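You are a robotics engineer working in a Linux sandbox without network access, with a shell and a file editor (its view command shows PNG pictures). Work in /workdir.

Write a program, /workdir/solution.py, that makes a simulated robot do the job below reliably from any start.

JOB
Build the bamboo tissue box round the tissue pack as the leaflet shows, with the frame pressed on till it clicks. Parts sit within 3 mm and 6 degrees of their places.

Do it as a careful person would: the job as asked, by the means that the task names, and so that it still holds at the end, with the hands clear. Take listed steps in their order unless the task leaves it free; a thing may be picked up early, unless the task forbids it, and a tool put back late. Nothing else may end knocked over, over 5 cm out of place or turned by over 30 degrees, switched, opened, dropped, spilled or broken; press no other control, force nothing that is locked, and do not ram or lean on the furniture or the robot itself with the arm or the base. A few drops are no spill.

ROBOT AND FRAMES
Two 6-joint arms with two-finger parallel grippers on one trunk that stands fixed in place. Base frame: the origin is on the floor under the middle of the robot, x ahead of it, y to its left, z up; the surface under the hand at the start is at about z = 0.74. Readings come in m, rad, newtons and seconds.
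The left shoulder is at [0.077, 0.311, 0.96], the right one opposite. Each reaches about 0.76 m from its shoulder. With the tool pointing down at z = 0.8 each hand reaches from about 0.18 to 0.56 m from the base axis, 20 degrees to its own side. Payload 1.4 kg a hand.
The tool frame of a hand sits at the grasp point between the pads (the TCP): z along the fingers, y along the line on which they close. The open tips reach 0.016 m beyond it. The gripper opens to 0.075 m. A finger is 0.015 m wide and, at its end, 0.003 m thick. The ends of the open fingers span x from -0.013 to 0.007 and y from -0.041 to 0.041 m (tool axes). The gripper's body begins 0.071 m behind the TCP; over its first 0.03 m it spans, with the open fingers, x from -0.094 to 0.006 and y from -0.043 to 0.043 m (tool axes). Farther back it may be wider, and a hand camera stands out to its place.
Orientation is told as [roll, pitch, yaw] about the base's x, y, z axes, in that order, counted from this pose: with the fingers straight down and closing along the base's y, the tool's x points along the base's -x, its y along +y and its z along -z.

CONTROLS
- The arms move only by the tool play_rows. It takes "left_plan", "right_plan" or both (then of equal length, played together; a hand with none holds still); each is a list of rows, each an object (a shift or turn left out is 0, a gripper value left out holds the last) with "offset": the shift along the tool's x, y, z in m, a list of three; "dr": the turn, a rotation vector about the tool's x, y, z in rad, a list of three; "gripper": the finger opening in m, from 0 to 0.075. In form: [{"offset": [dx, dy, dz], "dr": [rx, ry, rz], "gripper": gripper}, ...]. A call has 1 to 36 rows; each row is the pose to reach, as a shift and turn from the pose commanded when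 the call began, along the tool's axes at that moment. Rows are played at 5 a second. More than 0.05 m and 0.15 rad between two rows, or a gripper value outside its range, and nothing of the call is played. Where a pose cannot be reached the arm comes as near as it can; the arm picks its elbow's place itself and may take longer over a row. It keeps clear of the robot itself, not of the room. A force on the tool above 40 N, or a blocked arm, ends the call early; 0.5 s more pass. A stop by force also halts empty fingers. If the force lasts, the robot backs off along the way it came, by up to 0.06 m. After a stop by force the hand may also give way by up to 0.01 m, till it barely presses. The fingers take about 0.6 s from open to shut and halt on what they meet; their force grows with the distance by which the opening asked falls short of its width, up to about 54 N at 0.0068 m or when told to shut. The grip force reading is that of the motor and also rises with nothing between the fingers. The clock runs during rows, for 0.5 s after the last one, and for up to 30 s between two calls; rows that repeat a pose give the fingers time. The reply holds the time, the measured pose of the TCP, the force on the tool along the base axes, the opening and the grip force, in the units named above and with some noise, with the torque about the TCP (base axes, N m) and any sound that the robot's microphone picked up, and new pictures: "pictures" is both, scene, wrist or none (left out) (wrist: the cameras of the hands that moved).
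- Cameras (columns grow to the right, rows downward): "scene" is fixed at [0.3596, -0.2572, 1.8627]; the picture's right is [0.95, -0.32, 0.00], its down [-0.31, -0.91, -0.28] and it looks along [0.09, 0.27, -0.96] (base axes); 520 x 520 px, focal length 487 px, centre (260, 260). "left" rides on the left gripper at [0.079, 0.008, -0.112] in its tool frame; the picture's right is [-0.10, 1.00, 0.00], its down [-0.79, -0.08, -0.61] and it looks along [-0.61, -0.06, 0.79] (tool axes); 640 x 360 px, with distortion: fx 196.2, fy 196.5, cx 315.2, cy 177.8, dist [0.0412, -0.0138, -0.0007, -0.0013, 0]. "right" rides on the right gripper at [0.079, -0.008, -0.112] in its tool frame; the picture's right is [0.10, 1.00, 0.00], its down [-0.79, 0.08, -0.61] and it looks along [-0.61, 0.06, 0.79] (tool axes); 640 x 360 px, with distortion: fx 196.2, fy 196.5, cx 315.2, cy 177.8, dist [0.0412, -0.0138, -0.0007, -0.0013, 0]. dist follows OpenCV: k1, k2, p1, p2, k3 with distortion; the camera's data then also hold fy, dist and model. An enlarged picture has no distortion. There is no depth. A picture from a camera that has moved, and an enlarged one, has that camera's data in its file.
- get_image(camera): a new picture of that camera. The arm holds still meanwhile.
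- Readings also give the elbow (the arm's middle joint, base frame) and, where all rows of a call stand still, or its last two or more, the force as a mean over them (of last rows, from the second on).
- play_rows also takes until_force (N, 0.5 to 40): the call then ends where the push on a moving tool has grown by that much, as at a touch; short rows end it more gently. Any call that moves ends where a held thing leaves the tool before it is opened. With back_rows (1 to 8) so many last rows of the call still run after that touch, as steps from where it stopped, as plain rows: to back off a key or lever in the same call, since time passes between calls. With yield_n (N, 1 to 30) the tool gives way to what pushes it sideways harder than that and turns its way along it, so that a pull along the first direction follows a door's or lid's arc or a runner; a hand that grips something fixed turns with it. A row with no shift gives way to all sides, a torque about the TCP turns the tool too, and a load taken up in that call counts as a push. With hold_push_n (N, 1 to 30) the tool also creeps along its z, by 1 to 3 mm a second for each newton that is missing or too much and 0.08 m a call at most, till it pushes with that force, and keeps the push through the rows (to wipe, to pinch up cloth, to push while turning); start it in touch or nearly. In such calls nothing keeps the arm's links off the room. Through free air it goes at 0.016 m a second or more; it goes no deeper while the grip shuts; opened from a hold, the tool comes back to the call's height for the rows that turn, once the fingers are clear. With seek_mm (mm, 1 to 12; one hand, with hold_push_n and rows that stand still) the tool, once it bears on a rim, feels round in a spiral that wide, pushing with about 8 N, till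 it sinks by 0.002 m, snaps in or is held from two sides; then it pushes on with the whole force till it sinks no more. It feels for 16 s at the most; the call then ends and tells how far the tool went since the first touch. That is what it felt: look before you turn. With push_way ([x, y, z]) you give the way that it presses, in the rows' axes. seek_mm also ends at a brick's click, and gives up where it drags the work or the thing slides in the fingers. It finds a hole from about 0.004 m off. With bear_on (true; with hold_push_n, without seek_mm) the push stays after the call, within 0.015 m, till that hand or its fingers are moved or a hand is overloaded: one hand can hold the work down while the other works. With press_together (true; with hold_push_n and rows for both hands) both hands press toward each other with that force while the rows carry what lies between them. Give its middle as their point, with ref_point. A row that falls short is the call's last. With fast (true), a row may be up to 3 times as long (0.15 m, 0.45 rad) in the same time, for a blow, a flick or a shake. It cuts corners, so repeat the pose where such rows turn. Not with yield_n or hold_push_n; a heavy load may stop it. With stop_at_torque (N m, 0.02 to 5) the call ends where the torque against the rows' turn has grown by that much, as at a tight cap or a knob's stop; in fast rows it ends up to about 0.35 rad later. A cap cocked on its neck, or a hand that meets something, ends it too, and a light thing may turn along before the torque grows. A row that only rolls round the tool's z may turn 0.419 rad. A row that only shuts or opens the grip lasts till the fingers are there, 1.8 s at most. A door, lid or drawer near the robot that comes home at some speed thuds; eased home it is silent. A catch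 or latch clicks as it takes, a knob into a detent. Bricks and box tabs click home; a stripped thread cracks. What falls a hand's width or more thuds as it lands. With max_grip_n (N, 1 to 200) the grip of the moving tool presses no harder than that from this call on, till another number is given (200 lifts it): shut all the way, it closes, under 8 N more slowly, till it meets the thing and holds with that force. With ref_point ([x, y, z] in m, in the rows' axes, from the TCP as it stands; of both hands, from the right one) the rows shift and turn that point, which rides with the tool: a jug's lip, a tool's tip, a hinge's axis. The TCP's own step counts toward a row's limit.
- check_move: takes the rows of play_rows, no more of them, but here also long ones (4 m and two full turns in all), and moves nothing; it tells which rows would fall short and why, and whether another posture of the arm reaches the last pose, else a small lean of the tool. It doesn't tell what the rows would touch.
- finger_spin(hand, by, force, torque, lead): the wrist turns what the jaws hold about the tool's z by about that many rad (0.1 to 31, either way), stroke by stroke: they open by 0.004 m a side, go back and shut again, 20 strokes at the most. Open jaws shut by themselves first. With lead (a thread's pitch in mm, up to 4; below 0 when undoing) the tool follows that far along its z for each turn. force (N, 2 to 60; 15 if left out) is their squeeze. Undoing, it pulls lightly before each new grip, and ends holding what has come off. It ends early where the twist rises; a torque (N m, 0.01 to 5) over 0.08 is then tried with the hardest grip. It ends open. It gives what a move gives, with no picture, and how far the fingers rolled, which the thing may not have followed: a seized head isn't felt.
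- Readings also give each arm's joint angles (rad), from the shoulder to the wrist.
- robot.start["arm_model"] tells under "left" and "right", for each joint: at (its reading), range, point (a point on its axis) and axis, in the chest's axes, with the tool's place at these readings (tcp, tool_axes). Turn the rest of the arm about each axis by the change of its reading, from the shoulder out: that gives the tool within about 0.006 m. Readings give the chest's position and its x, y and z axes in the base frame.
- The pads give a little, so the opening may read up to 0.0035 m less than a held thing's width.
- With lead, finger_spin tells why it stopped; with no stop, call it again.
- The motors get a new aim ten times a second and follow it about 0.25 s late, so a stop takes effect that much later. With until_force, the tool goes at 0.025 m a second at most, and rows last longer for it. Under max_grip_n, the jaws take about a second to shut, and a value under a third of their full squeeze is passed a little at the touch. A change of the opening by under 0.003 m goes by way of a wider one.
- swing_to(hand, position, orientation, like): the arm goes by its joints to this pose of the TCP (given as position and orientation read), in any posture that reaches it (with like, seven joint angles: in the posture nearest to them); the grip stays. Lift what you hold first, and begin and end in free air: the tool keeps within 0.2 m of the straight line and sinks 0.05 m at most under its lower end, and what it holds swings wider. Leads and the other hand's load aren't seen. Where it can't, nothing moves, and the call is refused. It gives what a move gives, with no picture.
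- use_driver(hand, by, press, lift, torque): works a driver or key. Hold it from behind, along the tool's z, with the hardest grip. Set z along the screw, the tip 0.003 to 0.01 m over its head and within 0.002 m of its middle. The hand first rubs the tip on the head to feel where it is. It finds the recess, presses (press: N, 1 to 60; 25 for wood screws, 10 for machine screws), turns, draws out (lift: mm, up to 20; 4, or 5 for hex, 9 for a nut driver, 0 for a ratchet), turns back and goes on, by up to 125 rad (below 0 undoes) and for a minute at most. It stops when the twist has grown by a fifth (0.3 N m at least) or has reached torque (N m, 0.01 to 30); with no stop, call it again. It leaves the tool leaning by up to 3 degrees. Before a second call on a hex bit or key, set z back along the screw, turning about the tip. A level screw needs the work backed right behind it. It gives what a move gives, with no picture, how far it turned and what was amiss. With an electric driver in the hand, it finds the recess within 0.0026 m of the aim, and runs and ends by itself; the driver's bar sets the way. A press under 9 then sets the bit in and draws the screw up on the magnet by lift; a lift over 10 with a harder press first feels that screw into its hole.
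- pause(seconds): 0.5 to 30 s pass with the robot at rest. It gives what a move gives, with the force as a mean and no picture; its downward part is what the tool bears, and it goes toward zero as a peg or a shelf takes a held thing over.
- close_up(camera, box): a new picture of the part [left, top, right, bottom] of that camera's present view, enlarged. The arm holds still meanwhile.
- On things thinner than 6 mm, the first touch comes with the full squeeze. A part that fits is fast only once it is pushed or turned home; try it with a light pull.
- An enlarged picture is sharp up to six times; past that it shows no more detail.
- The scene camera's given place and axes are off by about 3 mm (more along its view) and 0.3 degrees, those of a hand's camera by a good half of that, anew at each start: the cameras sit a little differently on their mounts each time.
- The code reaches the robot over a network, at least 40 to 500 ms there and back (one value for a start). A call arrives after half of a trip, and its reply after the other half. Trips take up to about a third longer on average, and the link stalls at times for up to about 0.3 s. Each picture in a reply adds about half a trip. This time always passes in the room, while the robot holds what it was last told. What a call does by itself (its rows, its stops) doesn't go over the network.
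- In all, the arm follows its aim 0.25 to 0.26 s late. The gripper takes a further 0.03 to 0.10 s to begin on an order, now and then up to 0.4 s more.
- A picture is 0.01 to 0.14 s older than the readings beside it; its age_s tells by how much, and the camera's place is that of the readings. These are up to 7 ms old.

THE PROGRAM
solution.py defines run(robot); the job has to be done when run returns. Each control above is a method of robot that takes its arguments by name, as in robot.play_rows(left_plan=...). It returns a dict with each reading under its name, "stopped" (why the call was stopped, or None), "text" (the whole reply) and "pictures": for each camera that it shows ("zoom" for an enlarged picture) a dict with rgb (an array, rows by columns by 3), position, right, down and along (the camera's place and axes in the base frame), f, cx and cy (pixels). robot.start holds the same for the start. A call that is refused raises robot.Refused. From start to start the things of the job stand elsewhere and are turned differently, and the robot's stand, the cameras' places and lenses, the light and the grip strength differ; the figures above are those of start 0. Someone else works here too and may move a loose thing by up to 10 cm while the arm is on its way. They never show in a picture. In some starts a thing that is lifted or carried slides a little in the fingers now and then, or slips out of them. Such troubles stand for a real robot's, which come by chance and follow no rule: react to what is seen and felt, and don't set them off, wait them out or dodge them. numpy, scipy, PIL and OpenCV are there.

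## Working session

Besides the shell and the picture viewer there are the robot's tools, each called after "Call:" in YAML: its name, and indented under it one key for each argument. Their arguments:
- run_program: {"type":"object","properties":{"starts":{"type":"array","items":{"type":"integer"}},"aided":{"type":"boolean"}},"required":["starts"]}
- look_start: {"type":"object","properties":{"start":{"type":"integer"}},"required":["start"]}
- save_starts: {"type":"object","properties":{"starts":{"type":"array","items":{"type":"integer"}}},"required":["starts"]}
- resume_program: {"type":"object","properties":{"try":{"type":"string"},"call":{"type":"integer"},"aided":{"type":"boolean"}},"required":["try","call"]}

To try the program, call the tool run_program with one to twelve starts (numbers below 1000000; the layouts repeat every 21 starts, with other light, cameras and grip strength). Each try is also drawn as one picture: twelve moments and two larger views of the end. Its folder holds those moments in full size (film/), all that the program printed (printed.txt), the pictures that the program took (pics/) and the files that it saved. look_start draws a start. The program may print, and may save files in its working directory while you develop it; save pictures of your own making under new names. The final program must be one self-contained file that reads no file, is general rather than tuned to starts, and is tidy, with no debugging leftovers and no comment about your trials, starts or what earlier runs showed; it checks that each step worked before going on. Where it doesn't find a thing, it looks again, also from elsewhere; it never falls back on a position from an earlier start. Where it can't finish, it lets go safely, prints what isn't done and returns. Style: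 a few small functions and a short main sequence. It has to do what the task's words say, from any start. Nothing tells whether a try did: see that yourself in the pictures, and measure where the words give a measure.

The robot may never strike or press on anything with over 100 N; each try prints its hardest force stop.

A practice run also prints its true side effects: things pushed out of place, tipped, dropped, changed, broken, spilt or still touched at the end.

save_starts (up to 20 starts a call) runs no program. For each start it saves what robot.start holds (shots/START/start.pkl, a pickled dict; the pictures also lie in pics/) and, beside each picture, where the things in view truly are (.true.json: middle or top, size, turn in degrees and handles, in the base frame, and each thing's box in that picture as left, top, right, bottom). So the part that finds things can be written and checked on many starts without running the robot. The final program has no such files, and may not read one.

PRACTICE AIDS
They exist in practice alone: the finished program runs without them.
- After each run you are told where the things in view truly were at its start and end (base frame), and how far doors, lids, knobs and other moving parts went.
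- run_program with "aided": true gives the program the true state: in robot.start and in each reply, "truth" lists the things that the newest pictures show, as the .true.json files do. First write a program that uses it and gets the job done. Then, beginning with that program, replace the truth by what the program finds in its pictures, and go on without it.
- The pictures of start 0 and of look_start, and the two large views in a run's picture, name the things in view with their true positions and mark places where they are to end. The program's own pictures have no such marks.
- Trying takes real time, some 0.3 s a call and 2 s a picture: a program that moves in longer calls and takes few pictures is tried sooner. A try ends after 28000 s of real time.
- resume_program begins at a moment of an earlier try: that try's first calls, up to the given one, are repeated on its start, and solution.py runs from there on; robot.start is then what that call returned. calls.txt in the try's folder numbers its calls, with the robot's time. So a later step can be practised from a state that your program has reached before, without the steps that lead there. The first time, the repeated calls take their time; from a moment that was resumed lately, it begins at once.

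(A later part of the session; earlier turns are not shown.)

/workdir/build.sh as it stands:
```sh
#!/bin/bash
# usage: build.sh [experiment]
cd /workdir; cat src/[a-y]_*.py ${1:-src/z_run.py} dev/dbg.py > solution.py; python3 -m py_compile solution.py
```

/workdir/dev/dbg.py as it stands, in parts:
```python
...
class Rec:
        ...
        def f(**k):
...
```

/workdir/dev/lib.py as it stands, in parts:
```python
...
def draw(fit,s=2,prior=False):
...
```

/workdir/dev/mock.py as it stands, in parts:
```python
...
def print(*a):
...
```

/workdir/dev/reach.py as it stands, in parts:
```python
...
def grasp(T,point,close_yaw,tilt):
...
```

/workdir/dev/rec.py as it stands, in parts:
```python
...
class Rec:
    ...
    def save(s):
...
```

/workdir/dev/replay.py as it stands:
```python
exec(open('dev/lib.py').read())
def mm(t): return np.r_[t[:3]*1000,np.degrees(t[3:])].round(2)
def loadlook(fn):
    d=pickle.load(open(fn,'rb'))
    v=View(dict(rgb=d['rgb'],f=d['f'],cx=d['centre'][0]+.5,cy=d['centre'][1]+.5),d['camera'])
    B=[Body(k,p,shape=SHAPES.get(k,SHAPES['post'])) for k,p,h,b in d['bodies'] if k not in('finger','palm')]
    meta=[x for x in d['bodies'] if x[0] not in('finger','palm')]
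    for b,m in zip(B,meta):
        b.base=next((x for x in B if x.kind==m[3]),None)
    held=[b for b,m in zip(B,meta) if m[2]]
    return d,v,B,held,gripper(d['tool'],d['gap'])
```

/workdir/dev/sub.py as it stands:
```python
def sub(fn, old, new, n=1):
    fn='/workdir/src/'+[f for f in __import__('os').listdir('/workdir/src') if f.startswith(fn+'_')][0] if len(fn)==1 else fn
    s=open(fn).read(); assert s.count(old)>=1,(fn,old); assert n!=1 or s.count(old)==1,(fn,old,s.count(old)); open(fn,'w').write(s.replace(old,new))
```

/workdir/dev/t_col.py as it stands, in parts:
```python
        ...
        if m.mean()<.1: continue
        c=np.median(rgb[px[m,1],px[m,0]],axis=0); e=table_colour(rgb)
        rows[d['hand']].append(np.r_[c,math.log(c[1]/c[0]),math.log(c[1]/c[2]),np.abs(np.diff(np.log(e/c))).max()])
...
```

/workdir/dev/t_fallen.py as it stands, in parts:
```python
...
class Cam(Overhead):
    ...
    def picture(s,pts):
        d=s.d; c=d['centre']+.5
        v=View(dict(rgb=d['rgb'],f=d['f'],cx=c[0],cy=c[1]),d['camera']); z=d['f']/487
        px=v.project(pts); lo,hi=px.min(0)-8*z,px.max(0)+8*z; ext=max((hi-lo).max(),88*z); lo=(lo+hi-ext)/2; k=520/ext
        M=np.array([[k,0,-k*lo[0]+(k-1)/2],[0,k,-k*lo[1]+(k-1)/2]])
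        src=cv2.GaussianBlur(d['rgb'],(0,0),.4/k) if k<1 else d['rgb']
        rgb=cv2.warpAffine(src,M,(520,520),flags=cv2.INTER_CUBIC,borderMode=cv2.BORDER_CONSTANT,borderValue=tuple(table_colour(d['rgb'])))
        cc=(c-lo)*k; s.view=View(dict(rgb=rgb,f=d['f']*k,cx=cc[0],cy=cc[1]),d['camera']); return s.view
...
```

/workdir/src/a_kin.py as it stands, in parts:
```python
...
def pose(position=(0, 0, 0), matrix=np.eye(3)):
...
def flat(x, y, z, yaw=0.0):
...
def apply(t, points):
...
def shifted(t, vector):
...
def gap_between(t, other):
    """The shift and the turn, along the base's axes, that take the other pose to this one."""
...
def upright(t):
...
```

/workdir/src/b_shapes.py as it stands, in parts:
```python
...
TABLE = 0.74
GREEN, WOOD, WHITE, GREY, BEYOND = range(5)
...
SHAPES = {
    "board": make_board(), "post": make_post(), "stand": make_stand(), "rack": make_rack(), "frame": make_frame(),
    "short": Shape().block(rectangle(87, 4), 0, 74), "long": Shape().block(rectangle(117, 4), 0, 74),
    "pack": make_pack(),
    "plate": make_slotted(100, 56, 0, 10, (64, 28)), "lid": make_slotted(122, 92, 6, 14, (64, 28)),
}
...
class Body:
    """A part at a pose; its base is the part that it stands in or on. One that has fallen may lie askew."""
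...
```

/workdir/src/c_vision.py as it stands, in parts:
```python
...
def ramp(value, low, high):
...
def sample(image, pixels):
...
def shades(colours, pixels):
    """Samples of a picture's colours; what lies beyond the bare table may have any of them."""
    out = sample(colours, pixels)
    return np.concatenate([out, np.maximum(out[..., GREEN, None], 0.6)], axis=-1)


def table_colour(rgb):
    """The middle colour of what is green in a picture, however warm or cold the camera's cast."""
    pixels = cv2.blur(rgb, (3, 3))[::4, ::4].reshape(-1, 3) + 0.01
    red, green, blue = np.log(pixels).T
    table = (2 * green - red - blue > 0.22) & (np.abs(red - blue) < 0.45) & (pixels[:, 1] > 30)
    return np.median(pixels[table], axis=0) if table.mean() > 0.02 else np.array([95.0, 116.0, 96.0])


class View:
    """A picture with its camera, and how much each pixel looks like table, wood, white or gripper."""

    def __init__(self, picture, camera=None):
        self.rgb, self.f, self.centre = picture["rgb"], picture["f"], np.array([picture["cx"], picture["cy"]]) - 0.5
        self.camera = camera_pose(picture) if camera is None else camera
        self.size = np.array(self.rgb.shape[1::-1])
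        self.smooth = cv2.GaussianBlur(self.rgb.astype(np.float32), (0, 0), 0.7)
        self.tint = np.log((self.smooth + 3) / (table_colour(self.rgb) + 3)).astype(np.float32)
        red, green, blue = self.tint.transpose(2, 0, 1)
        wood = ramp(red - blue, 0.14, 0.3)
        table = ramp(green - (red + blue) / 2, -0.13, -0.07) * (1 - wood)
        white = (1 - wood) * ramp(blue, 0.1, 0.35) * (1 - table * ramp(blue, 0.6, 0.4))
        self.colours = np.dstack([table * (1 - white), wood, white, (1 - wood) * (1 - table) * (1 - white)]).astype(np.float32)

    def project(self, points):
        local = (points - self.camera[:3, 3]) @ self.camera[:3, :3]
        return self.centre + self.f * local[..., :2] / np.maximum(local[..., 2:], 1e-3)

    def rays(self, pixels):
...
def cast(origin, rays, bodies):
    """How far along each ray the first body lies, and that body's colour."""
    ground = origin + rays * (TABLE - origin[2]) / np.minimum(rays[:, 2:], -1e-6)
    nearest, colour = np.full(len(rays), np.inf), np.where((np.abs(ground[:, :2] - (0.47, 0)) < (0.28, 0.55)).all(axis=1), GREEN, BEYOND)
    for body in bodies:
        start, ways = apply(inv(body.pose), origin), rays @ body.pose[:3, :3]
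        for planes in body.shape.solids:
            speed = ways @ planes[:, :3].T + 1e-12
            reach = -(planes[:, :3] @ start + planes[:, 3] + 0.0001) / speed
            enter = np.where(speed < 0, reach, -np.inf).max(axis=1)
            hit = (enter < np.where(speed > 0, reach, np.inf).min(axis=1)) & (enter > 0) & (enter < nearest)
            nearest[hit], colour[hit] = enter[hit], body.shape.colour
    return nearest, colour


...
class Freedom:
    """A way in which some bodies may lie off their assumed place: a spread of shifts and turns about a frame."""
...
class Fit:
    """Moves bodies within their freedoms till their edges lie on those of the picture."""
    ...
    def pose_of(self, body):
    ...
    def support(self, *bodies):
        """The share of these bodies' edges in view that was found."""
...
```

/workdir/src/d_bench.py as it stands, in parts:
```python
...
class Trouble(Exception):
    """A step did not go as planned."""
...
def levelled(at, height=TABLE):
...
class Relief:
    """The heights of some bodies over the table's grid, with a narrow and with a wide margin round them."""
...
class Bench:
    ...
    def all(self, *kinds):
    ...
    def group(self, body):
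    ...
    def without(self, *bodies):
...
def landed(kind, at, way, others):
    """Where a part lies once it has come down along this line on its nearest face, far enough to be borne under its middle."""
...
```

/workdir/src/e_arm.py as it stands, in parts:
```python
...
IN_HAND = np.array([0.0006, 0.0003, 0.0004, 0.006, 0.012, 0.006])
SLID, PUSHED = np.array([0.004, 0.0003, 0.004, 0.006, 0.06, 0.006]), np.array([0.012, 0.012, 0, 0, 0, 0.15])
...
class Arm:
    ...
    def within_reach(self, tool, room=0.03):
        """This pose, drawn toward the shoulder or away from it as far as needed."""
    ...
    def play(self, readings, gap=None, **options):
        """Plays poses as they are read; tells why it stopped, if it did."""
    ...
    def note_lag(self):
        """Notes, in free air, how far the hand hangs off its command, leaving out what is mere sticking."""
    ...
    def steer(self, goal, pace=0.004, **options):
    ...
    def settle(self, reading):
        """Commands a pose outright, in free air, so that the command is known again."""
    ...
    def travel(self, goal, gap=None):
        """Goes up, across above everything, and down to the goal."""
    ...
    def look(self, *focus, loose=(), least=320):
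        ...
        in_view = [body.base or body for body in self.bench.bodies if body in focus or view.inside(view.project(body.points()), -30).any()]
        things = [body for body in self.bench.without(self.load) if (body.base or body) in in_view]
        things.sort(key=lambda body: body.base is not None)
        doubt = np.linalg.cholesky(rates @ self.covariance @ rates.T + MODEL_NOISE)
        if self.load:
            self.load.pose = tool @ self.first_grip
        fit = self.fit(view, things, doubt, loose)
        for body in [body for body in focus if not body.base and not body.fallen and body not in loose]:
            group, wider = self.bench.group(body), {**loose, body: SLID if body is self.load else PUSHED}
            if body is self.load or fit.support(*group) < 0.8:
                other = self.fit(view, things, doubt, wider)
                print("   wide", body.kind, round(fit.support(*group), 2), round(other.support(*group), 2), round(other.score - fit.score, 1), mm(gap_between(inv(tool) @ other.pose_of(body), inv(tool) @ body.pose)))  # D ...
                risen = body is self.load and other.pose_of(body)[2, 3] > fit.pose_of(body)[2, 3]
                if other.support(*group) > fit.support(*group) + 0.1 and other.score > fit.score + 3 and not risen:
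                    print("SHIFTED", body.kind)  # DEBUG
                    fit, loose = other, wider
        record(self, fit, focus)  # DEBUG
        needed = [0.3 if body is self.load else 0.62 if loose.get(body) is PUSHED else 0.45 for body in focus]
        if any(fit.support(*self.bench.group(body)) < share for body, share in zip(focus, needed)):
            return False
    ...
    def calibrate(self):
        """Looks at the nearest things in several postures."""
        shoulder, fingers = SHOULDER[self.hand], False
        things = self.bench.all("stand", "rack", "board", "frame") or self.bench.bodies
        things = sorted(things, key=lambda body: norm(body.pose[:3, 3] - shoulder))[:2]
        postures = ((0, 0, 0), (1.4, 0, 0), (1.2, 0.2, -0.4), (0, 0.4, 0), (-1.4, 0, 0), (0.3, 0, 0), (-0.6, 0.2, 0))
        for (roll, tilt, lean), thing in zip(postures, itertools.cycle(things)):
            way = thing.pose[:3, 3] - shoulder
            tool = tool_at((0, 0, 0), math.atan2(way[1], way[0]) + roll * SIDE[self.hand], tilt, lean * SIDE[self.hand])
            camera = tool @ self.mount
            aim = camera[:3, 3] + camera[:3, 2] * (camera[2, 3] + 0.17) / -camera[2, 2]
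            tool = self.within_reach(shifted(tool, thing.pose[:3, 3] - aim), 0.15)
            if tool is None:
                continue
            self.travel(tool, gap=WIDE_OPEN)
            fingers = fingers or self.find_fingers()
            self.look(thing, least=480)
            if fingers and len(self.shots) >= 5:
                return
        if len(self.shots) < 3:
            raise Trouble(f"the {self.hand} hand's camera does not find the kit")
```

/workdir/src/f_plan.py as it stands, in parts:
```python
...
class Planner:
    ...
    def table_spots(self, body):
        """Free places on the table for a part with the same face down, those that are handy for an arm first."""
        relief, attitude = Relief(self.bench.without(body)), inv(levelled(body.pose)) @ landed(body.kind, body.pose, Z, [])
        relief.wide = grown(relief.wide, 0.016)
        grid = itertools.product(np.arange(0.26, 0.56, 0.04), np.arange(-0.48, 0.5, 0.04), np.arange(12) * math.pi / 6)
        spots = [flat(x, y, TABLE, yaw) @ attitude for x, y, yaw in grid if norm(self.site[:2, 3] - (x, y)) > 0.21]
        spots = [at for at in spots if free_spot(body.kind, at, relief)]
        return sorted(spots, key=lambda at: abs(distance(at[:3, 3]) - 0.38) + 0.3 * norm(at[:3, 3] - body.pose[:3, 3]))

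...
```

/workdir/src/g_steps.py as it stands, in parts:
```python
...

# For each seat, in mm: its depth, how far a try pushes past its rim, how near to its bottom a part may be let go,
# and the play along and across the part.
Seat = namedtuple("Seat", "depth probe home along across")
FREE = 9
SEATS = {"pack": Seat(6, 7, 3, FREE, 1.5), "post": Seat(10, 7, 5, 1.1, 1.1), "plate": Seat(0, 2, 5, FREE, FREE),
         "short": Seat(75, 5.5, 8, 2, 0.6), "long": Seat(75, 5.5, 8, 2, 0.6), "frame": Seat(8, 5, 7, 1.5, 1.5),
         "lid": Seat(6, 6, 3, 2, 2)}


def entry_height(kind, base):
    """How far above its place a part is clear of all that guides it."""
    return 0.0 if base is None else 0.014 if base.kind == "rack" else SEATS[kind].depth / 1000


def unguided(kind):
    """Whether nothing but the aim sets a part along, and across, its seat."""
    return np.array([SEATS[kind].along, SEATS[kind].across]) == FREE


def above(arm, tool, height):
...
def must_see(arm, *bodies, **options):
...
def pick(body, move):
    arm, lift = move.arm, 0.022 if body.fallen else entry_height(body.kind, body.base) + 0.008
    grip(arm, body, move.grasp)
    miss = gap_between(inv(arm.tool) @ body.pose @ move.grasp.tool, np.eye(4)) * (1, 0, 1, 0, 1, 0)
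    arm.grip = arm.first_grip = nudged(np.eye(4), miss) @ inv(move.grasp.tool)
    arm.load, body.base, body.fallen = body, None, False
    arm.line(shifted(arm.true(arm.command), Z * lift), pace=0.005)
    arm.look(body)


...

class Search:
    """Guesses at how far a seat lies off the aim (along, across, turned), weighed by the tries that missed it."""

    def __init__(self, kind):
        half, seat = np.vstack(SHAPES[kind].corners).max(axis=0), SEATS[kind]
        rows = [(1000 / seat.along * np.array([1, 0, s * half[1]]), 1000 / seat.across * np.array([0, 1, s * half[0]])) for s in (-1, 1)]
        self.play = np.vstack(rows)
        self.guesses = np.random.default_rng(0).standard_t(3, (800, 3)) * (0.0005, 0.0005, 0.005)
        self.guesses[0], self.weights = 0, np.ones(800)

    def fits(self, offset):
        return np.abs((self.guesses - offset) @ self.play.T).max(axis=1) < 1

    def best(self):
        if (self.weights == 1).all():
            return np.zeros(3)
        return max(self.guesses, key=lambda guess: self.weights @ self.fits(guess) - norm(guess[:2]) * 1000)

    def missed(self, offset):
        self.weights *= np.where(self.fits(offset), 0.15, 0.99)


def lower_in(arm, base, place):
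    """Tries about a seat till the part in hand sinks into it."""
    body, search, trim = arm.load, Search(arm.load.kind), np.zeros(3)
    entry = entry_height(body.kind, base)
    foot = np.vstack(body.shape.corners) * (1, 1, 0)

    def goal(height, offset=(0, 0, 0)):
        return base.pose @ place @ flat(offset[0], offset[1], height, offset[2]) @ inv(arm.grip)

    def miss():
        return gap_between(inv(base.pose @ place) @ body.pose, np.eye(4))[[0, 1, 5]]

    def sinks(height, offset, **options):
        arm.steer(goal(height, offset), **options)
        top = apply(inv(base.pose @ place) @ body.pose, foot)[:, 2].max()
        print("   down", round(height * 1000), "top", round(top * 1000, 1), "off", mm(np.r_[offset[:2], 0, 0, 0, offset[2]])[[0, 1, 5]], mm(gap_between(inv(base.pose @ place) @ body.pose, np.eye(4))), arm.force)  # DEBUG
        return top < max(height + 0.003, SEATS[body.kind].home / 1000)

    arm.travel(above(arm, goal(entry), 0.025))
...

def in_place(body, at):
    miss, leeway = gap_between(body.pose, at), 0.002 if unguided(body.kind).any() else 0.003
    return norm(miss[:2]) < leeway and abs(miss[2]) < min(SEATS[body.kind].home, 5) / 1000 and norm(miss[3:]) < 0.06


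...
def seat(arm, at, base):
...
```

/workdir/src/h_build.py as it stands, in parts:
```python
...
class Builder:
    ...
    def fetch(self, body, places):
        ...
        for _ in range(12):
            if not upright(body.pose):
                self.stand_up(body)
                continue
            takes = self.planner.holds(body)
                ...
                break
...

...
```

View /tmp/a.jpg

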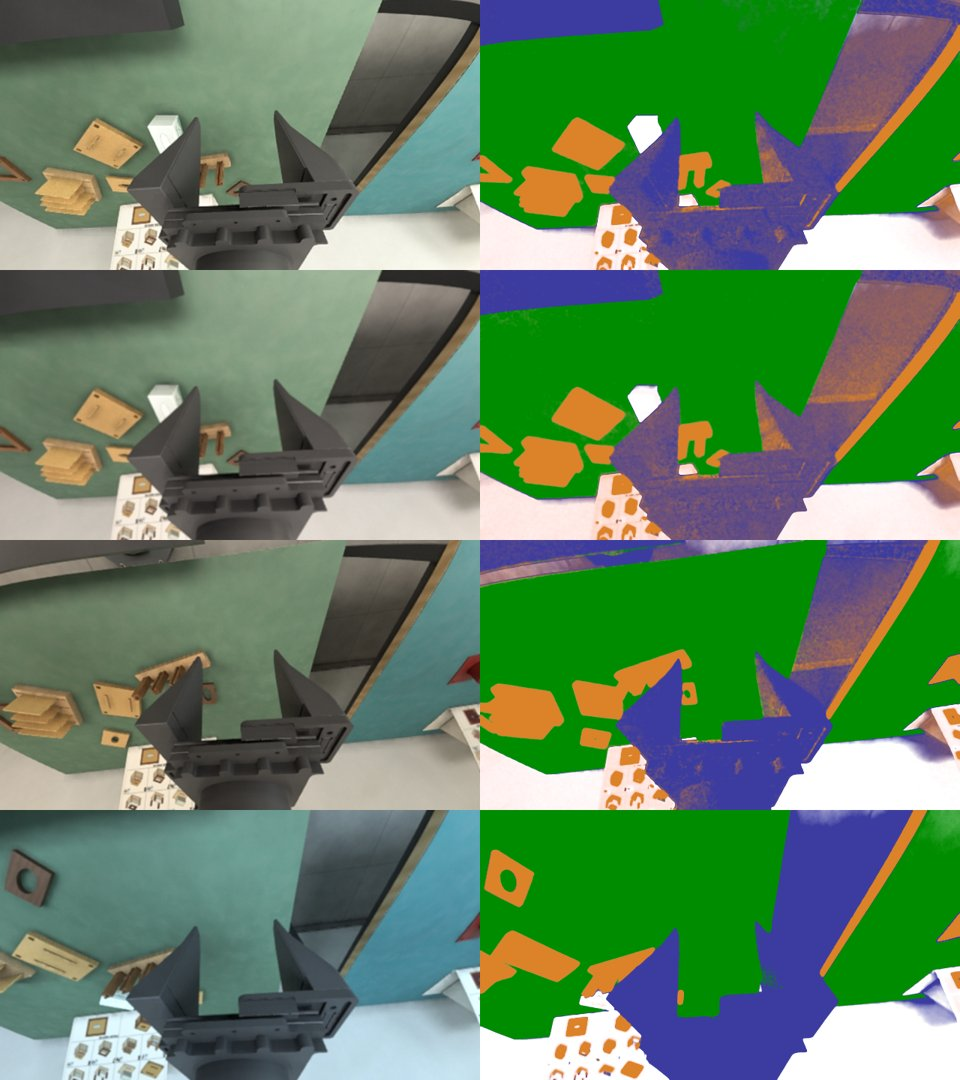

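```bash
cd /workdir; export OMP_NUM_THREADS=1 OPENBLAS_NUM_THREADS=1; cat > /tmp/ed.py <<'EOF'
exec(open('dev/sub.py').read())
s=open('src/c_vision.py').read()
i=s.index('def table_colour'); j=s.index('class View')
s=s[:i]+'''def on_table(origin, rays, extent):
    """Whether each ray meets the table within this extent about the middle of the work."""
    ground = origin + rays * (TABLE - origin[2]) / np.minimum(rays[:, 2:], -1e-6)
    return (np.abs(ground[:, :2] - (0.47, 0)) < extent).all(axis=1)


'''+s[j:]
open('src/c_vision.py','w').write(s)
sub('c','''        self.tint = np.log((self.smooth + 3) / (table_colour(self.rgb) + 3)).astype(np.float32)
        red, green, blue = self.tint.transpose(2, 0, 1)
        wood = ramp(red - blue, 0.14, 0.3)
''','''        self.tint = np.log((self.smooth + 3) / (self.table_colour() + 3)).astype(np.float32)
        red, green, blue = self.tint.transpose(2, 0, 1)
        wood = ramp(red - blue, 0.14, 0.3) * ramp(self.smooth[..., 2], 250, 220)
''')
sub('c','''    def project(self, points):''','''    def table_colour(self):
        """The middle colour of what is green on the table, however warm or cold the camera's cast."""
        pixels = 4 * np.indices(self.size // 4).reshape(2, -1).T
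        colours = self.smooth[pixels[:, 1], pixels[:, 0]]
        red, green, blue = np.log(colours + 1).T
        bare = (2 * green - red - blue > 0.22) & (np.abs(red - blue) < 0.45) & (colours[:, 1] > 30)
        bare &= on_table(self.camera[:3, 3], self.rays(pixels), (0.5, 0.7))
        return np.median(colours[bare], axis=0) if bare.mean() > 0.02 else np.array([95.0, 116.0, 96.0])

    def project(self, points):''')
sub('c','''    ground = origin + rays * (TABLE - origin[2]) / np.minimum(rays[:, 2:], -1e-6)
    nearest, colour = np.full(len(rays), np.inf), np.where((np.abs(ground[:, :2] - (0.47, 0)) < (0.28, 0.55)).all(axis=1), GREEN, BEYOND)
''','''    nearest, colour = np.full(len(rays), np.inf), np.where(on_table(origin, rays, (0.28, 0.55)), GREEN, BEYOND)
''')
# held part is not a fallen one
sub('h','''            if not upright(body.pose):
                self.stand_up''','''            if body not in self.loads and not upright(body.pose):
                self.stand_up''')
sub('f','''        """Free places on the table for a part with the same face down, those that are handy for an arm first."""
        relief, attitude = Relief(self.bench.without(body)), inv(levelled(body.pose)) @ landed(body.kind, body.pose, Z, [])
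''','''        """Free places on the table for a part, or for a post on its side, those that are handy for an arm first."""
        relief = Relief(self.bench.without(body))
        attitude = inv(levelled(body.pose)) @ landed("post", body.pose, Z, []) if body.kind == "post" else np.eye(4)
''')
# calibration postures keep off the trunk
sub('e','''            tool = self.within_reach(shifted(tool, thing.pose[:3, 3] - aim), 0.15)
''','''            tool = shifted(tool, thing.pose[:3, 3] - aim)
            tool = self.within_reach(shifted(tool, X * max(0.0, 0.22 - tool[0, 3])), 0.15)
''')
EOF
python3 /tmp/ed.py; sed -i 's/e=table_colour(rgb)/e=View(dict(rgb=rgb,f=d["f"],cx=d["centre"][0]+.5,cy=d["centre"][1]+.5),d["camera"]).table_colour()/' dev/t_col.py; sed -i "s/table_colour(d\['rgb'\])/map(float,v.table_colour())/" dev/t_fallen.py
cat > /tmp/t.py <<'EOF'
exec(open('dev/lib.py').read())
R=[]
for d in sorted(glob.glob('shots/*'),key=lambda s:int(s[6:])):
    st=pickle.load(open(d+'/start.pkl','rb'))
    for cam,p in st['pictures'].items():
        c=View(p).table_colour(); rgb=p['rgb'].astype(float)
        m=(np.abs(np.diff(np.log((rgb+.1)/c),axis=2)).max(2)<.06)
        R.append((int(d[6:]),cam,*c,math.log(c[0]/c[2]),math.log(c[1]**2/c[0]/c[2]),m.mean()))
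for cam in('scene','left','right'):
    A=np.array([r[2:] for r in R if r[1]==cam]); ids=np.array([r[0] for r in R if r[1]==cam])
    for k,n in((1,'G'),(3,'r/b'),(4,'green'),(5,'share')):
        o=A[:,k].argsort(); print(cam,n,f'{A[:,k].mean():.2f}±{A[:,k].std():.2f}',[(int(ids[i]),round(float(A[i,k]),2)) for i in (*o[:3],*o[-3:])])
EOF
python3 /tmp/t.py &
cat > dev/t_pack.py <<'EOF'
exec(open('dev/replay.py').read())
# support of each kind in saved looks, at the fitted poses
R={}
for run_ in sorted(glob.glob(sys.argv[1])):
    log=open(run_+'/out.txt').read()
    for l in log.split('\n'):
        if not l.startswith('  look') or '| pack' not in l: continue
        d,v,B,held,G=loadlook(f'{run_}/{l[2:9]}.pkl'); p=[b for b in B if b.kind=='pack'][0]
        fit=Fit(v,B+G,[Freedom([p],p.pose,np.array([.0005]*3+[.003]*3))])
        old=float(l.split('| pack ')[1][:4]); far=[]
        for sh in((.03,0),(0,.03),(-.02,-.02)):
            q=Body('pack',p.pose@flat(*sh,0)); far.append(Fit(v,[q if b is p else b for b in B]+G,[Freedom([q],q.pose,np.array([.002]*2+[0,0,0,.02]))]).support(q))
        R[run_[5:]+l[6:9]+('H' if p in held else '')]=(old,fit.support(p),max(far))
for H in(0,1):
    K=[k for k in R if k.endswith('H')==H]; A=np.array([R[k] for k in K])
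    print('held' if H else 'free',len(K),'old',np.percentile(A[:,0],(0,5,25,50)),'new',np.percentile(A[:,1],(0,5,25,50)),'wrong',np.percentile(A[:,2],(50,90,100)))
    print([(K[i],*A[i].round(2).tolist()) for i in A[:,1].argsort()[:6]])
EOF
python3 dev/t_pack.py 'runs/02[36]*'; wait
```

```text
scene G 114.44±12.53 [(24, 91.1), (35, 92.33), (242, 95.06), (26, 137.75), (8, 142.88), (6, 161.01)]
scene r/b -0.04±0.07 [(3, -0.24), (219, -0.2), (211, -0.19), (221, 0.09), (234, 0.1), (214, 0.11)]
scene green 0.42±0.03 [(249, 0.32), (205, 0.37), (38, 0.38), (211, 0.48), (30, 0.48), (234, 0.53)]
scene share 0.45±0.08 [(253, 0.28), (11, 0.3), (247, 0.3), (246, 0.58), (254, 0.59), (23, 0.62)]
left G 121.09±15.53 [(224, 94.25), (36, 95.36), (246, 96.52), (0, 159.86), (206, 160.72), (238, 162.39)]
left r/b -0.03±0.06 [(204, -0.27), (219, -0.17), (7, -0.16), (259, 0.08), (16, 0.1), (215, 0.11)]
left green 0.42±0.03 [(205, 0.36), (222, 0.36), (250, 0.36), (217, 0.47), (240, 0.47), (8, 0.48)]
left share 0.42±0.07 [(8, 0.3), (239, 0.3), (4, 0.34), (16, 0.55), (37, 0.55), (205, 0.57)]
right G 120.46±14.68 [(235, 88.92), (24, 93.14), (37, 95.39), (40, 149.01), (207, 150.76), (22, 156.62)]
right r/b -0.03±0.07 [(7, -0.2), (223, -0.18), (204, -0.17), (235, 0.08), (9, 0.1), (215, 0.11)]
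right green 0.41±0.03 [(4, 0.35), (223, 0.36), (7, 0.36), (243, 0.47), (214, 0.48), (235, 0.5)]
right share 0.41±0.08 [(217, 0.3), (28, 0.3), (254, 0.31), (245, 0.53), (2, 0.56), (230, 0.57)]
free 143 old [0.27  0.591 0.88  0.96 ] new [0.444 0.676 0.905 0.966] wrong [0.351 0.472 0.611]
[('026_start111019', 0.44, 0.44, 0.25), ('026_start104019', 0.49, 0.49, 0.11), ('026_start111016', 0.56, 0.53, 0.18), ('023_start22027', 0.6, 0.59, 0.24), ('023_start57025', 0.59, 0.6, 0.14), ('026_start106028', 0.66, 0.65, 0.19)]
held 88 old [0.17  0.307 0.748 0.925] new [0.148 0.299 0.777 0.932] wrong [0.189 0.236 0.353]
[('026_start111018H', 0.17, 0.15, 0.25), ('023_start22038H', 0.19, 0.19, 0.06), ('023_start22037H', 0.21, 0.22, 0.05), ('023_start22036H', 0.27, 0.27, 0.13), ('026_start111017H', 0.32, 0.3, 0.03), ('026_start104021H', 0.3, 0.3, 0.1)]
```

```bash
cd /workdir; export OMP_NUM_THREADS=1 OPENBLAS_NUM_THREADS=1; cat > dev/v_cls.py <<'EOF'
exec(open('dev/replay.py').read())
T=[]
for a in sys.argv[1:]:
    r,n=a.split(':'); d,v,B,held,G=loadlook(f'runs/{r}/look{n}.pkl'); p=[b for b in B if b.kind==os.environ.get('K','pack')][0]
    fit=Fit(v,B+G,[Freedom([p],p.pose,np.array([.0005]*3+[.003]*3))])
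    cl=(v.colours@np.array([(0,140,0),(220,130,40),(255,255,255),(60,60,160)])).clip(0,255).astype(np.uint8)
    T.append(np.hstack([draw(fit,1),cl])); print(a,round(fit.support(p),2),v.table_colour())
im=np.vstack(T); Image.fromarray(cv2.resize(im,None,fx=.8,fy=.8,interpolation=cv2.INTER_AREA)).save('/tmp/a.jpg',quality=85)
EOF
python3 dev/v_cls.py 026_start111:018 023_start22:038 026_start104:021 026_start111:019
```

```text
026_start111:018 0.15 [ 99.858 119.622  99.635]
023_start22:038 0.19 [100.049 126.601 110.013]
026_start104:021 0.3 [81.955 97.111 80.101]
026_start111:019 0.44 [ 87.482 103.018  86.125]
```

View /tmp/a.jpg

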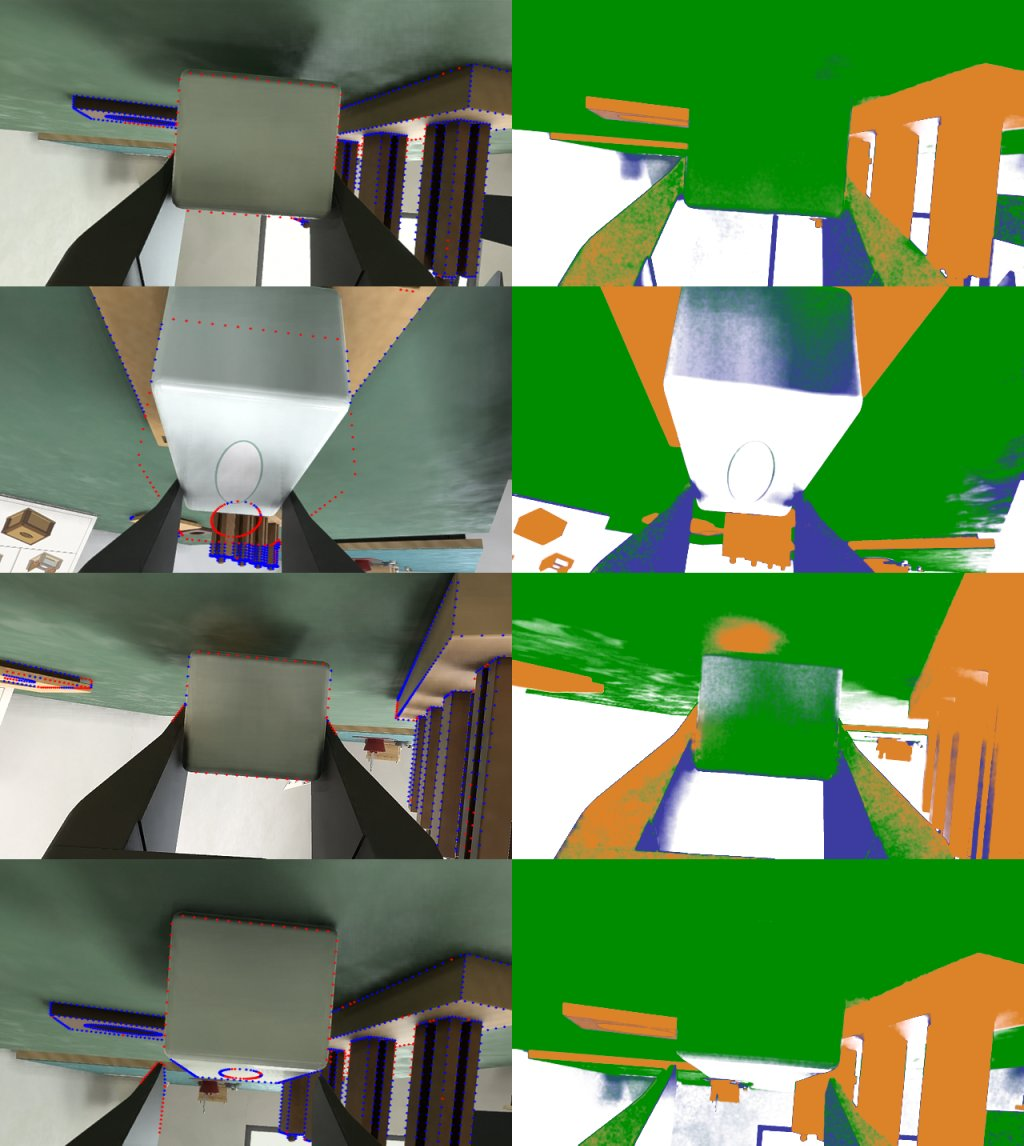

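```bash
cd /workdir; dev/rec.sh runs/023_start22 | cut -c1-500; grep -n "look03[0-9]\|TROUBLE\|PLAN pack\|wide pack" runs/023_start22/out.txt | sed -n 1,50p | cut -c1-260
```

```text
STOP SHIFTED board «017 board is not where it was» heard: thud «020 board slipped out» STOP STOP 
pack: PULL right [-99. 0. 0.] 1.02 PULL right [-68.42 -39.5 0. ] 0.8 «032 pack has been moved» 
pack: SHIFTED pack STOP STOP «036 thing lies under the pack» 
pack: SHIFTED pack «037 board is not where it was» 
pack: SHIFTED pack «038 board is not where it was» 
pack: SHIFTED pack S[ 1.7 -0.8 -1. -0. -0.4 -0. ] 
post: S[-0.3 -0.2 -0.2 -0.4 0.1 0.2] 
post: S[ 0.5 -0.7 -0.8 -0.2 0.1 0.2] 
post: S[ 1. -0.1 -1.1 -0.2 -0.3 0.2] 
post: S[-0.2 0.4 -0.3 0.1 -0.1 0.2] 
plate: S[-0.4 0.1 -0.1 0. 0.3 -0.2] 
short: S[0.2 0.8 1.1 0. 0.1 0.6] 
short: S[-0.1 0.9 1. 0.5 -0.1 -0.2] 
long: S[ 0.4 0.5 0. 0.3 0.1 -0.1] 
long: S[-0.3 -0. -0.4 0.1 -0. -0. ] 
frame: heard: snap S[ 0.5 -0.7 1.1 -0.2 0.4 -0.1] 
lid: S[ 0.1 0.2 -0.2 0.1 0. 0.1] 
72:TROUBLE the board is not where it was
99:TROUBLE the board slipped out
133:PLAN pack None None
142:   wide pack 0.6 0.6 0.7 [-2.4  0.8 -0.   0.1 -0.9 -0.1]
151:PLAN pack None None
157:  look030 r tool [ 0.1 -0.3 -0.1 -0.1 -0.  -0.1] | pack 0.95/82 [-0.1  0.1  0.  -0.   0.   0.2]
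164:  look031 r tool [-0.2 -0.1  0.1  0.3  0.1  0. ] | pack 0.85/63 [-3.2 -3.8  0.  -0.   0.   4. ]
165:PLAN pack ('right', 0.63, array([ 4.7, -0. , 38.7]), 0.55) None
169:  look032 r tool [-0.7  0.6  1.3 -0.5 -0.8 -0. ] | pack 0.96/80 [-0.2  0.1  0.  -0.  -0.   0.2]
170:TROUBLE the pack has been moved
183:PLAN pack ('right', 0.92, array([-11.2 ,  -0.  ,  38.12]), 0.7) ('right', 0.92, array([-11.2 ,  -0.  ,  38.12]), 0.7)
185:  look033 r tool [-0.7  0.2 -0.3 -0.1  0.   0. ] | pack 0.97/67 [ 0.3  0.  -0.  -0.  -0.   0. ]
187:  look034 r tool [ 1.3 -1.2 -0.   0.1  0.  -0.1] | pack 0.83/100 [-0.4  0.2  0.   0.  -0.  -0.1]
193:   wide pack 0.62 0.65 4.4 [-1.  -0.2 -0.8 -0.1 -0.  -0.2]
194:  look035 r tool [-0.1 -0.4 -0.  -0.   0.   0. ] | pack 0.62/76 [ 0.3  0.5  1.1 -0.   0.2  0.2] || inhand true [18.5 -6.  -0.5] est [13.6 -0.3  2. ] tilt 0
197:   wide pack 0.06 0.27 7.5 [ 6.7 -0.  -4.   0.  -0.4 -0. ]
199:  look036 r tool [ 0.2  1.9  0.2  0.1 -0.   0.1] | pack 0.27/70 [-7.7 -0.1 -1.5 -0.  -0.4 -0. ] || inhand true [28.8 -5.  14.5] est [21.6 -0.  -1.6] tilt 0
202:TROUBLE something lies under the pack
216:   wide pack 0.04 0.21 25.6 [ 7.5  0.  -2.3 -0.   0.1  0. ]
218:  look037 r tool [ 0.3  1.4 -0.4  0.2 -0.2  0.3] | board 0.88/34 [-0.8 -0.2  0.  -0.  -0.   0. ] | pack 0.21/81 [-5.2 -5.1 -3.  -0.1  0.1  0. ] || inhand true [33.6 -7.7 12.1] est [22.2  0.   0.2] tilt 1
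219:TROUBLE the board is not where it was
232:   wide pack 0.05 0.19 15.7 [ 5.1  0.  -2.3 -0.  -2.7  0. ]
234:  look038 r tool [-0.3  0.5 -0.3  0.2 -0.2  0.3] | board 0.89/37 [-0.4  0.2  0.  -0.  -0.   0. ] | pack 0.19/81 [-3.8 -3.7 -1.5  1.9 -1.9  0. ] || inhand true [32.9 -7.7 15.7] est [20.7  0.  -0.5] tilt 5
235:TROUBLE the board is not where it was
248:   wide pack 0.05 0.88 171.7 [16.6  0.1 15.5 -0.1 -5.4  0.1]
250:  look039 r tool [ 0.1  0.  -0.4  0.2 -0.1  0.1] | board 0.93/42 [-0.7  0.3  0.   0.   0.   0.1] | pack 0.88/90 [ -2.1  -2.  -22.6   3.9  -3.8   0. ] || inhand true [32.4 -7.7 16.1] est [33.3  0.1 16.6] tilt 5
252:   wide pack 0.97 0.97 -0.2 [-0.  0.  0. -0. -0. -0.]
```

```bash
cd /workdir; export OMP_NUM_THREADS=1 OPENBLAS_NUM_THREADS=1; cat > /tmp/ed.py <<'EOF'
exec(open('dev/sub.py').read())
sub('c','''    """Samples of a picture's colours; what lies beyond the bare table may have any of them."""
    out = sample(colours, pixels)
''','''    """Samples of a picture's colours; white in the shade may look green or grey, and beyond the bare table anything may lie."""
    out = sample(colours, pixels)
    out[..., WHITE] += 0.35 * (out[..., GREEN] + out[..., GREY])
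''')
sub('e','''            group, wider = self.bench.group(body), {**loose, body: SLID if body is self.load else PUSHED}
            if body is self.load or fit.support(*group) < 0.8:
                other = self.fit(view, things, doubt, wider)
''','''            group = self.bench.group(body)
            for spread, enough in ((SLID, 1.0), (3 * SLID, 0.55)) if body is self.load else ((PUSHED, 0.8),):
                if fit.support(*group) > enough:
                    break
                wider = {**loose, body: spread}
                other = self.fit(view, things, doubt, wider)
''')
sub('g','''# For each seat, in mm: its depth, how far a try pushes past its rim, how near to its bottom a part may be let go,
# and the play along and across the part.
Seat = namedtuple("Seat", "depth probe home along across")
FREE = 9
SEATS = {"pack": Seat(6, 7, 3, FREE, 1.5), "post": Seat(10, 7, 5, 1.1, 1.1), "plate": Seat(0, 2, 5, FREE, FREE),
         "short": Seat(75, 5.5, 8, 2, 0.6), "long": Seat(75, 5.5, 8, 2, 0.6), "frame": Seat(8, 5, 7, 1.5, 1.5),
         "lid": Seat(6, 6, 3, 2, 2)}


def entry_height(kind, base):
    """How far above its place a part is clear of all that guides it."""
    return 0.0 if base is None else 0.014 if base.kind == "rack" else SEATS[kind].depth / 1000


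def unguided(kind):
    """Whether nothing but the aim sets a part along, and across, its seat."""
    return np.array([SEATS[kind].along, SEATS[kind].across]) == FREE
''','''# For each seat, four heights over its bottom: its rim, where a try pushes to, where the part has entered, and where
# it may be let go; then the play along and across the part. With FREE play, nothing but the aim sets the part.
Seat = namedtuple("Seat", "rim probe entered home along across")
FREE = 9
SEATS = {kind: Seat(*np.array(mm) / 1000) for kind, mm in {
    "pack": (6, -1, 3, 3, FREE, 1.5), "post": (10, 3, 6, 5, 1.1, 1.1), "plate": (0, -2, 5, 5, FREE, FREE),
    "short": (75, 69.5, 72.5, 8, 2, 0.6), "long": (75, 69.5, 72.5, 8, 2, 0.6), "frame": (8, 3, 7, 7, 1.5, 1.5),
    "lid": (6, 0, 3, 3, 2, 2), "rack": (14, 5, 11.5, 8, 2, 0.7)}.items()}


def seat_in(base, kind):
    return SEATS["rack" if base.kind == "rack" else kind]


def unguided(kind):
    return np.array([SEATS[kind].along, SEATS[kind].across]) == FREE / 1000
''')
sub('g','''    arm, lift = move.arm, 0.022 if body.fallen else entry_height(body.kind, body.base) + 0.008
''','''    arm, lift = move.arm, 0.008 + (seat_in(body.base, body.kind).rim if body.base else 0.014 * body.fallen)
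''')
s=open('src/g_steps.py').read()
i=s.index('class Search'); j=s.index('def in_place')
s=s[:i]+'''class Search:
    """Guesses at how far a seat lies off the aim (along, across, turned), weighed by the tries that missed it."""

    def __init__(self, kind, seat):
        half = np.vstack(SHAPES[kind].corners).max(axis=0)
        self.play = np.vstack([(np.array([1, 0, s * half[1]]) / seat.along, np.array([0, 1, s * half[0]]) / seat.across) for s in (-1, 1)])
        self.guesses = np.random.default_rng(0).standard_t(3, (800, 3)) * (0.0005, 0.0005, 0.005)
        self.weights, self.aim, self.strays = np.ones(800), np.zeros(3), [np.zeros(3)]

    def fits(self, offset):
        return np.abs((self.guesses - offset) @ self.play.T).max(axis=1) < 1

    def missed(self, tried):
        """Aims anew at the likeliest guess, allowing for how the hand has strayed from its aims."""
        self.weights *= np.where(self.fits(tried), 0.15, 0.99)
        self.strays.append(tried - self.aim)
        self.aim = max(self.guesses, key=lambda guess: self.weights @ self.fits(guess) - norm(guess[:2]) * 1000) - np.mean(self.strays, axis=0)


def lower_in(arm, base, place):
    """Tries about a seat till the part in hand sinks into it."""
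    body, levels = arm.load, seat_in(base, arm.load.kind)
    search, trim, foot = Search(body.kind, levels), np.zeros(3), np.vstack(body.shape.corners) * (1, 1, 0)

    def goal(height, offset=(0, 0, 0)):
        return base.pose @ place @ flat(offset[0], offset[1], height, offset[2]) @ inv(arm.grip)

    def miss():
        return gap_between(inv(base.pose @ place) @ body.pose, np.eye(4))[[0, 1, 5]]

    def sinks(height, enough, offset, **options):
        arm.steer(goal(height, offset), **options)
        print("   down", round(height * 1000), "top", round(apply(inv(base.pose @ place) @ body.pose, foot)[:, 2].max() * 1000, 1), "off", mm(np.r_[offset[:2], 0, 0, 0, offset[2]])[[0, 1, 5]], mm(gap_between(inv(base.pose @ place) @ body.pose, np.eye(4))), arm.force)  # DEBUG
        return apply(inv(base.pose @ place) @ body.pose, foot)[:, 2].max() < enough

    arm.travel(above(arm, goal(levels.rim), 0.025))
    must_see(arm, base, body)
    for attempt in range(12):
        arm.steer(goal(levels.rim + 0.005))
        arm.note_lag()
        if attempt % 3 == 0:
            must_see(arm, base, body)
        offset = search.aim + trim
        arm.steer(goal(levels.rim + 0.002, offset))
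        tried = miss()
        print("   tried", mm(np.r_[tried[:2], 0, 0, 0, tried[2]])[[0, 1, 5]], "grip", mm(gap_between(arm.grip, inv(arm.grasp.tool))))  # DEBUG
        if sinks(levels.probe, levels.entered, offset) and sinks(-0.002, levels.home, offset, until_force=15):
            off = miss()[:2] * unguided(body.kind)
            if norm(off) < 0.001 + 0.0001 * attempt:
                return
            trim[:2] -= 0.7 * off
        else:
            search.missed(tried)
        arm.steer(goal(levels.rim + 0.005, offset))
        if arm.adrift:
            arm.settle(arm.command)
    raise Trouble(f"the {body.kind} does not go in")


'''+s[j:]
s=s.replace('abs(miss[2]) < min(SEATS[body.kind].home, 5) / 1000','abs(miss[2]) < min(SEATS[body.kind].home, 0.005)')
s=s.replace('for kind, mm in {','for kind, sizes in {').replace('Seat(*np.array(mm) / 1000)','Seat(*np.array(sizes) / 1000)').replace("# For each seat, four heights","# For each seat, in mm, four heights")
open('src/g_steps.py','w').write(s)
EOF
python3 /tmp/ed.py; grep -n "entry_height\|\.depth" src/*.py; ./build.sh
cat > dev/t_slid.py <<'EOF'
exec(open('dev/replay.py').read())
import re
for run_ in sorted(glob.glob(sys.argv[1])):
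    for l in open(run_+'/out.txt'):
        if not l.startswith('  look'): continue
        sup={k:float(s) for k,s in re.findall(r'\| (\w+) ([\d.]+)/',l)}
        if min(sup.values())>.58: continue
        d,v,B,held,G=loadlook(f'{run_}/{l[2:9]}.pkl')
        if not held or sup.get(held[0].kind,1)>.58: continue
        p=held[0]; F=[Fit(v,B+G,[Freedom([p],d['tool'],s)]) for s in(IN_HAND,3*SLID)]
        take=F[1].support(p)>F[0].support(p)+.1 and F[1].score>F[0].score+3 and F[1].pose_of(p)[2,3]<=F[0].pose_of(p)[2,3]
        print(run_[5:],l[6:9],p.kind,sup[p.kind],[round(float(f.support(p)),2) for f in F],'TAKE' if take else '',mm(gap_between(inv(d['tool'])@F[1].pose_of(p),inv(d['tool'])@F[0].pose_of(p))).round(0) if take else '',flush=True)
EOF
python3 dev/t_pack.py 'runs/02[36]*' & python3 dev/t_slid.py 'runs/02[0-36]*' > /tmp/o1.txt; wait; cat /tmp/o1.txt
```

```text
free 143 old [0.27  0.591 0.88  0.96 ] new [0.543 0.802 0.94  0.969] wrong [0.36  0.49  0.613]
[('026_start104019', 0.49, 0.54, 0.1), ('026_start111016', 0.56, 0.65, 0.18), ('026_start111019', 0.44, 0.65, 0.25), ('023_start57025', 0.59, 0.66, 0.19), ('026_start104022', 0.65, 0.7, 0.41), ('026_start106026', 0.74, 0.77, 0.29)]
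held 88 old [0.17  0.307 0.748 0.925] new [0.201 0.53  0.82  0.957] wrong [0.203 0.245 0.355]
[('023_start22038H', 0.19, 0.2, 0.07), ('023_start22037H', 0.21, 0.22, 0.08), ('023_start22036H', 0.27, 0.32, 0.15), ('026_start111018H', 0.17, 0.46, 0.3), ('026_start111017H', 0.32, 0.52, 0.08), ('026_start104021H', 0.3, 0.55, 0.17)]
023_start22 036 pack 0.27 [0.33, 0.92] TAKE [12.  0. 12. -0.  3.  0.]
023_start22 037 pack 0.21 [0.22, 0.22]  
023_start22 038 pack 0.19 [0.2, 0.95] TAKE [12.  0. 18. -0. -3.  0.]
023_start30 059 plate 0.48 [0.45, 0.13]  
023_start37 058 plate 0.58 [0.72, 0.72]  
023_start44 067 plate 0.55 [0.69, 0.72]  
023_start46 058 plate 0.58 [0.71, 0.71]  
023_start57 023 pack 0.45 [0.6, 0.6]  
023_start57 024 pack 0.45 [0.63, 0.65]  
023_start70 021 pack 0.48 [0.68, 0.67]  
026_start101 079 long 0.58 [0.57, 0.6]  
026_start101 080 long 0.56 [0.56, 0.57]  
026_start102 051 plate 0.36 [0.36, 0.78]  
026_start102 053 plate 0.46 [0.61, 0.61]  
026_start103 049 plate 0.58 [0.66, 0.66]  
026_start103 050 plate 0.47 [0.61, 0.61]  
026_start104 014 board 0.56 [0.8, 0.8]  
026_start104 020 pack 0.45 [0.65, 0.68]  
026_start104 021 pack 0.3 [0.54, 0.56]  
026_start106 035 pack 0.5 [0.64, 0.64]  
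026_start107 067 plate 0.48 [0.66, 0.66]  
026_start108 057 plate 0.58 [0.68, 0.69]  
026_start111 017 pack 0.32 [0.52, 0.52]  
026_start111 018 pack 0.17 [0.45, 0.49]  
026_start111 054 plate 0.53 [0.67, 0.68]  
```

```bash
cd /workdir; export OMP_NUM_THREADS=1 OPENBLAS_NUM_THREADS=1; grep -n "look05[0-4]\|wide plate\|PLAN plate\|SEATED plate" runs/026_start102/out.txt | cut -c1-220; grep -n "look05[7-9]\|look06[01]\|wide plate\|PLAN plate" runs/023_start30/out.txt | cut -c1-260;  K=plate python3 dev/v_cls.py 026_start102:051 023_start30:059 026_start103:050
```

```text
249:PLAN plate ('left', 0.65, array([-6.46,  0.  , 17.03]), 0.8) None
254:  look050 l tool [ 0.7  1.3  0.3 -0.7  0.2 -0.1] | plate 0.92/125 [-0.5 -0.9  0.  -0.  -0.   0.2]
260:   wide plate 0.36 0.79 37.9 [-2.8  0.2 -0.9 -0.3  0.1  0.2]
261:  look051 l tool [0. 0. 0. 0. 0. 0.] | plate 0.36/93 [ 0.3  1.   1.   2.  -0.5 -0.3]
264:   wide plate 0.86 0.86 12.5 [-3.  -0.  -0.5 -0.  -0.   0.1]
265:  look052 l tool [ 0.2 -0.2  0.3  0.5 -0.8 -0. ] | board 0.82/36 [-0.2  0.1  0.   0.  -0.   0.1] | plate 0.86/67 [-1.2 -1.2  2.4 -0.1 -0.1 -0. ]
267:   wide plate 0.46 0.46 11.9 [-2.4  0.1 -1.3 -0.   0.1  0.1]
268:  look053 l tool [-0.3 -0.7 -0.2 -0.1  0.  -0.1] | board 0.77/29 [ 0.2  0.5  0.   0.  -0.   0.2] | plate 0.46/76 [-0.7 -0.7  2.5  0.1 -0.1 -0. ]
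277:  look054 l tool [ 0.   0.1 -0.2  0.1 -0.1  0. ] | board 0.81/34 [-0.  -0.1 -0.  -0.   0.  -0. ] | plate 0.63/103 [-0.5 -1.3  0.  -0.  -0.  -0.2]
278:SEATED plate True [-1.2 -0.5  0.  -0.   0.  -0.2]
272:PLAN plate ('left', 0.64, array([-6.46,  0.  , 17.03]), 0.8) None
283:   wide plate 0.62 0.62 -0.3 [-0.1 -0.1 -0.1 -0.1  0.   0.1]
284:  look057 l tool [0. 0. 0. 0. 0. 0.] | plate 0.62/93 [ 0.  -0.1  0.1  0.1 -0.  -0. ] || inhand true [ 6.6 -8.8 13.1] est [ 5.  -0.1 13.3] tilt 0
286:   wide plate 0.78 0.79 0.5 [-0.4 -0.   0.5 -0.2 -0.2  0. ]
287:  look058 l tool [ 0.1 -1.   1.1  0.1 -0.7 -0. ] | board 0.88/37 [-0.2  0.7  0.   0.   0.   0.2] | plate 0.78/71 [-0.3 -0.3  0.  -0.2  0.   0.1] || inhand true [ 1.3  2.6 18.1] est [ 4.8 -0.  13.7] tilt 1
289:   wide plate 0.48 0.48 0.2 [-0.2  0.   0.3 -0.1 -0.2 -0.1]
290:  look059 l tool [ 0.2 -0.1 -0.4 -0.   0.  -0. ] | board 0.87/31 [-0.1  0.1  0.   0.  -0.   0. ] | plate 0.48/81 [-0.1 -0.1 -0.  -0.1  0.1  0.2] || inhand true [ 1.2  2.7 17.4] est [ 5.   0.  13.5] tilt 0
300:  look060 l tool [-0.3 -0.1  0.   0.  -0.1 -0. ] | board 0.87/33 [ 0.2  0.1  0.  -0.  -0.   0.1] | plate 0.56/106 [ 1.   0.1  0.  -0.2 -0.1  0.1]
307:  look061 r tool [-0.5  1.   0.8 -0.7 -0.1 -0. ] | rack 0.97/211 [-1.1  0.7 -0.  -0.   0.  -0.1]
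026_start102:051 0.36 [ 84.767 112.841  97.803]
023_start30:059 0.45 [139.854 151.328 123.042]
026_start103:050 0.61 [110.441 126.73   99.926]
```

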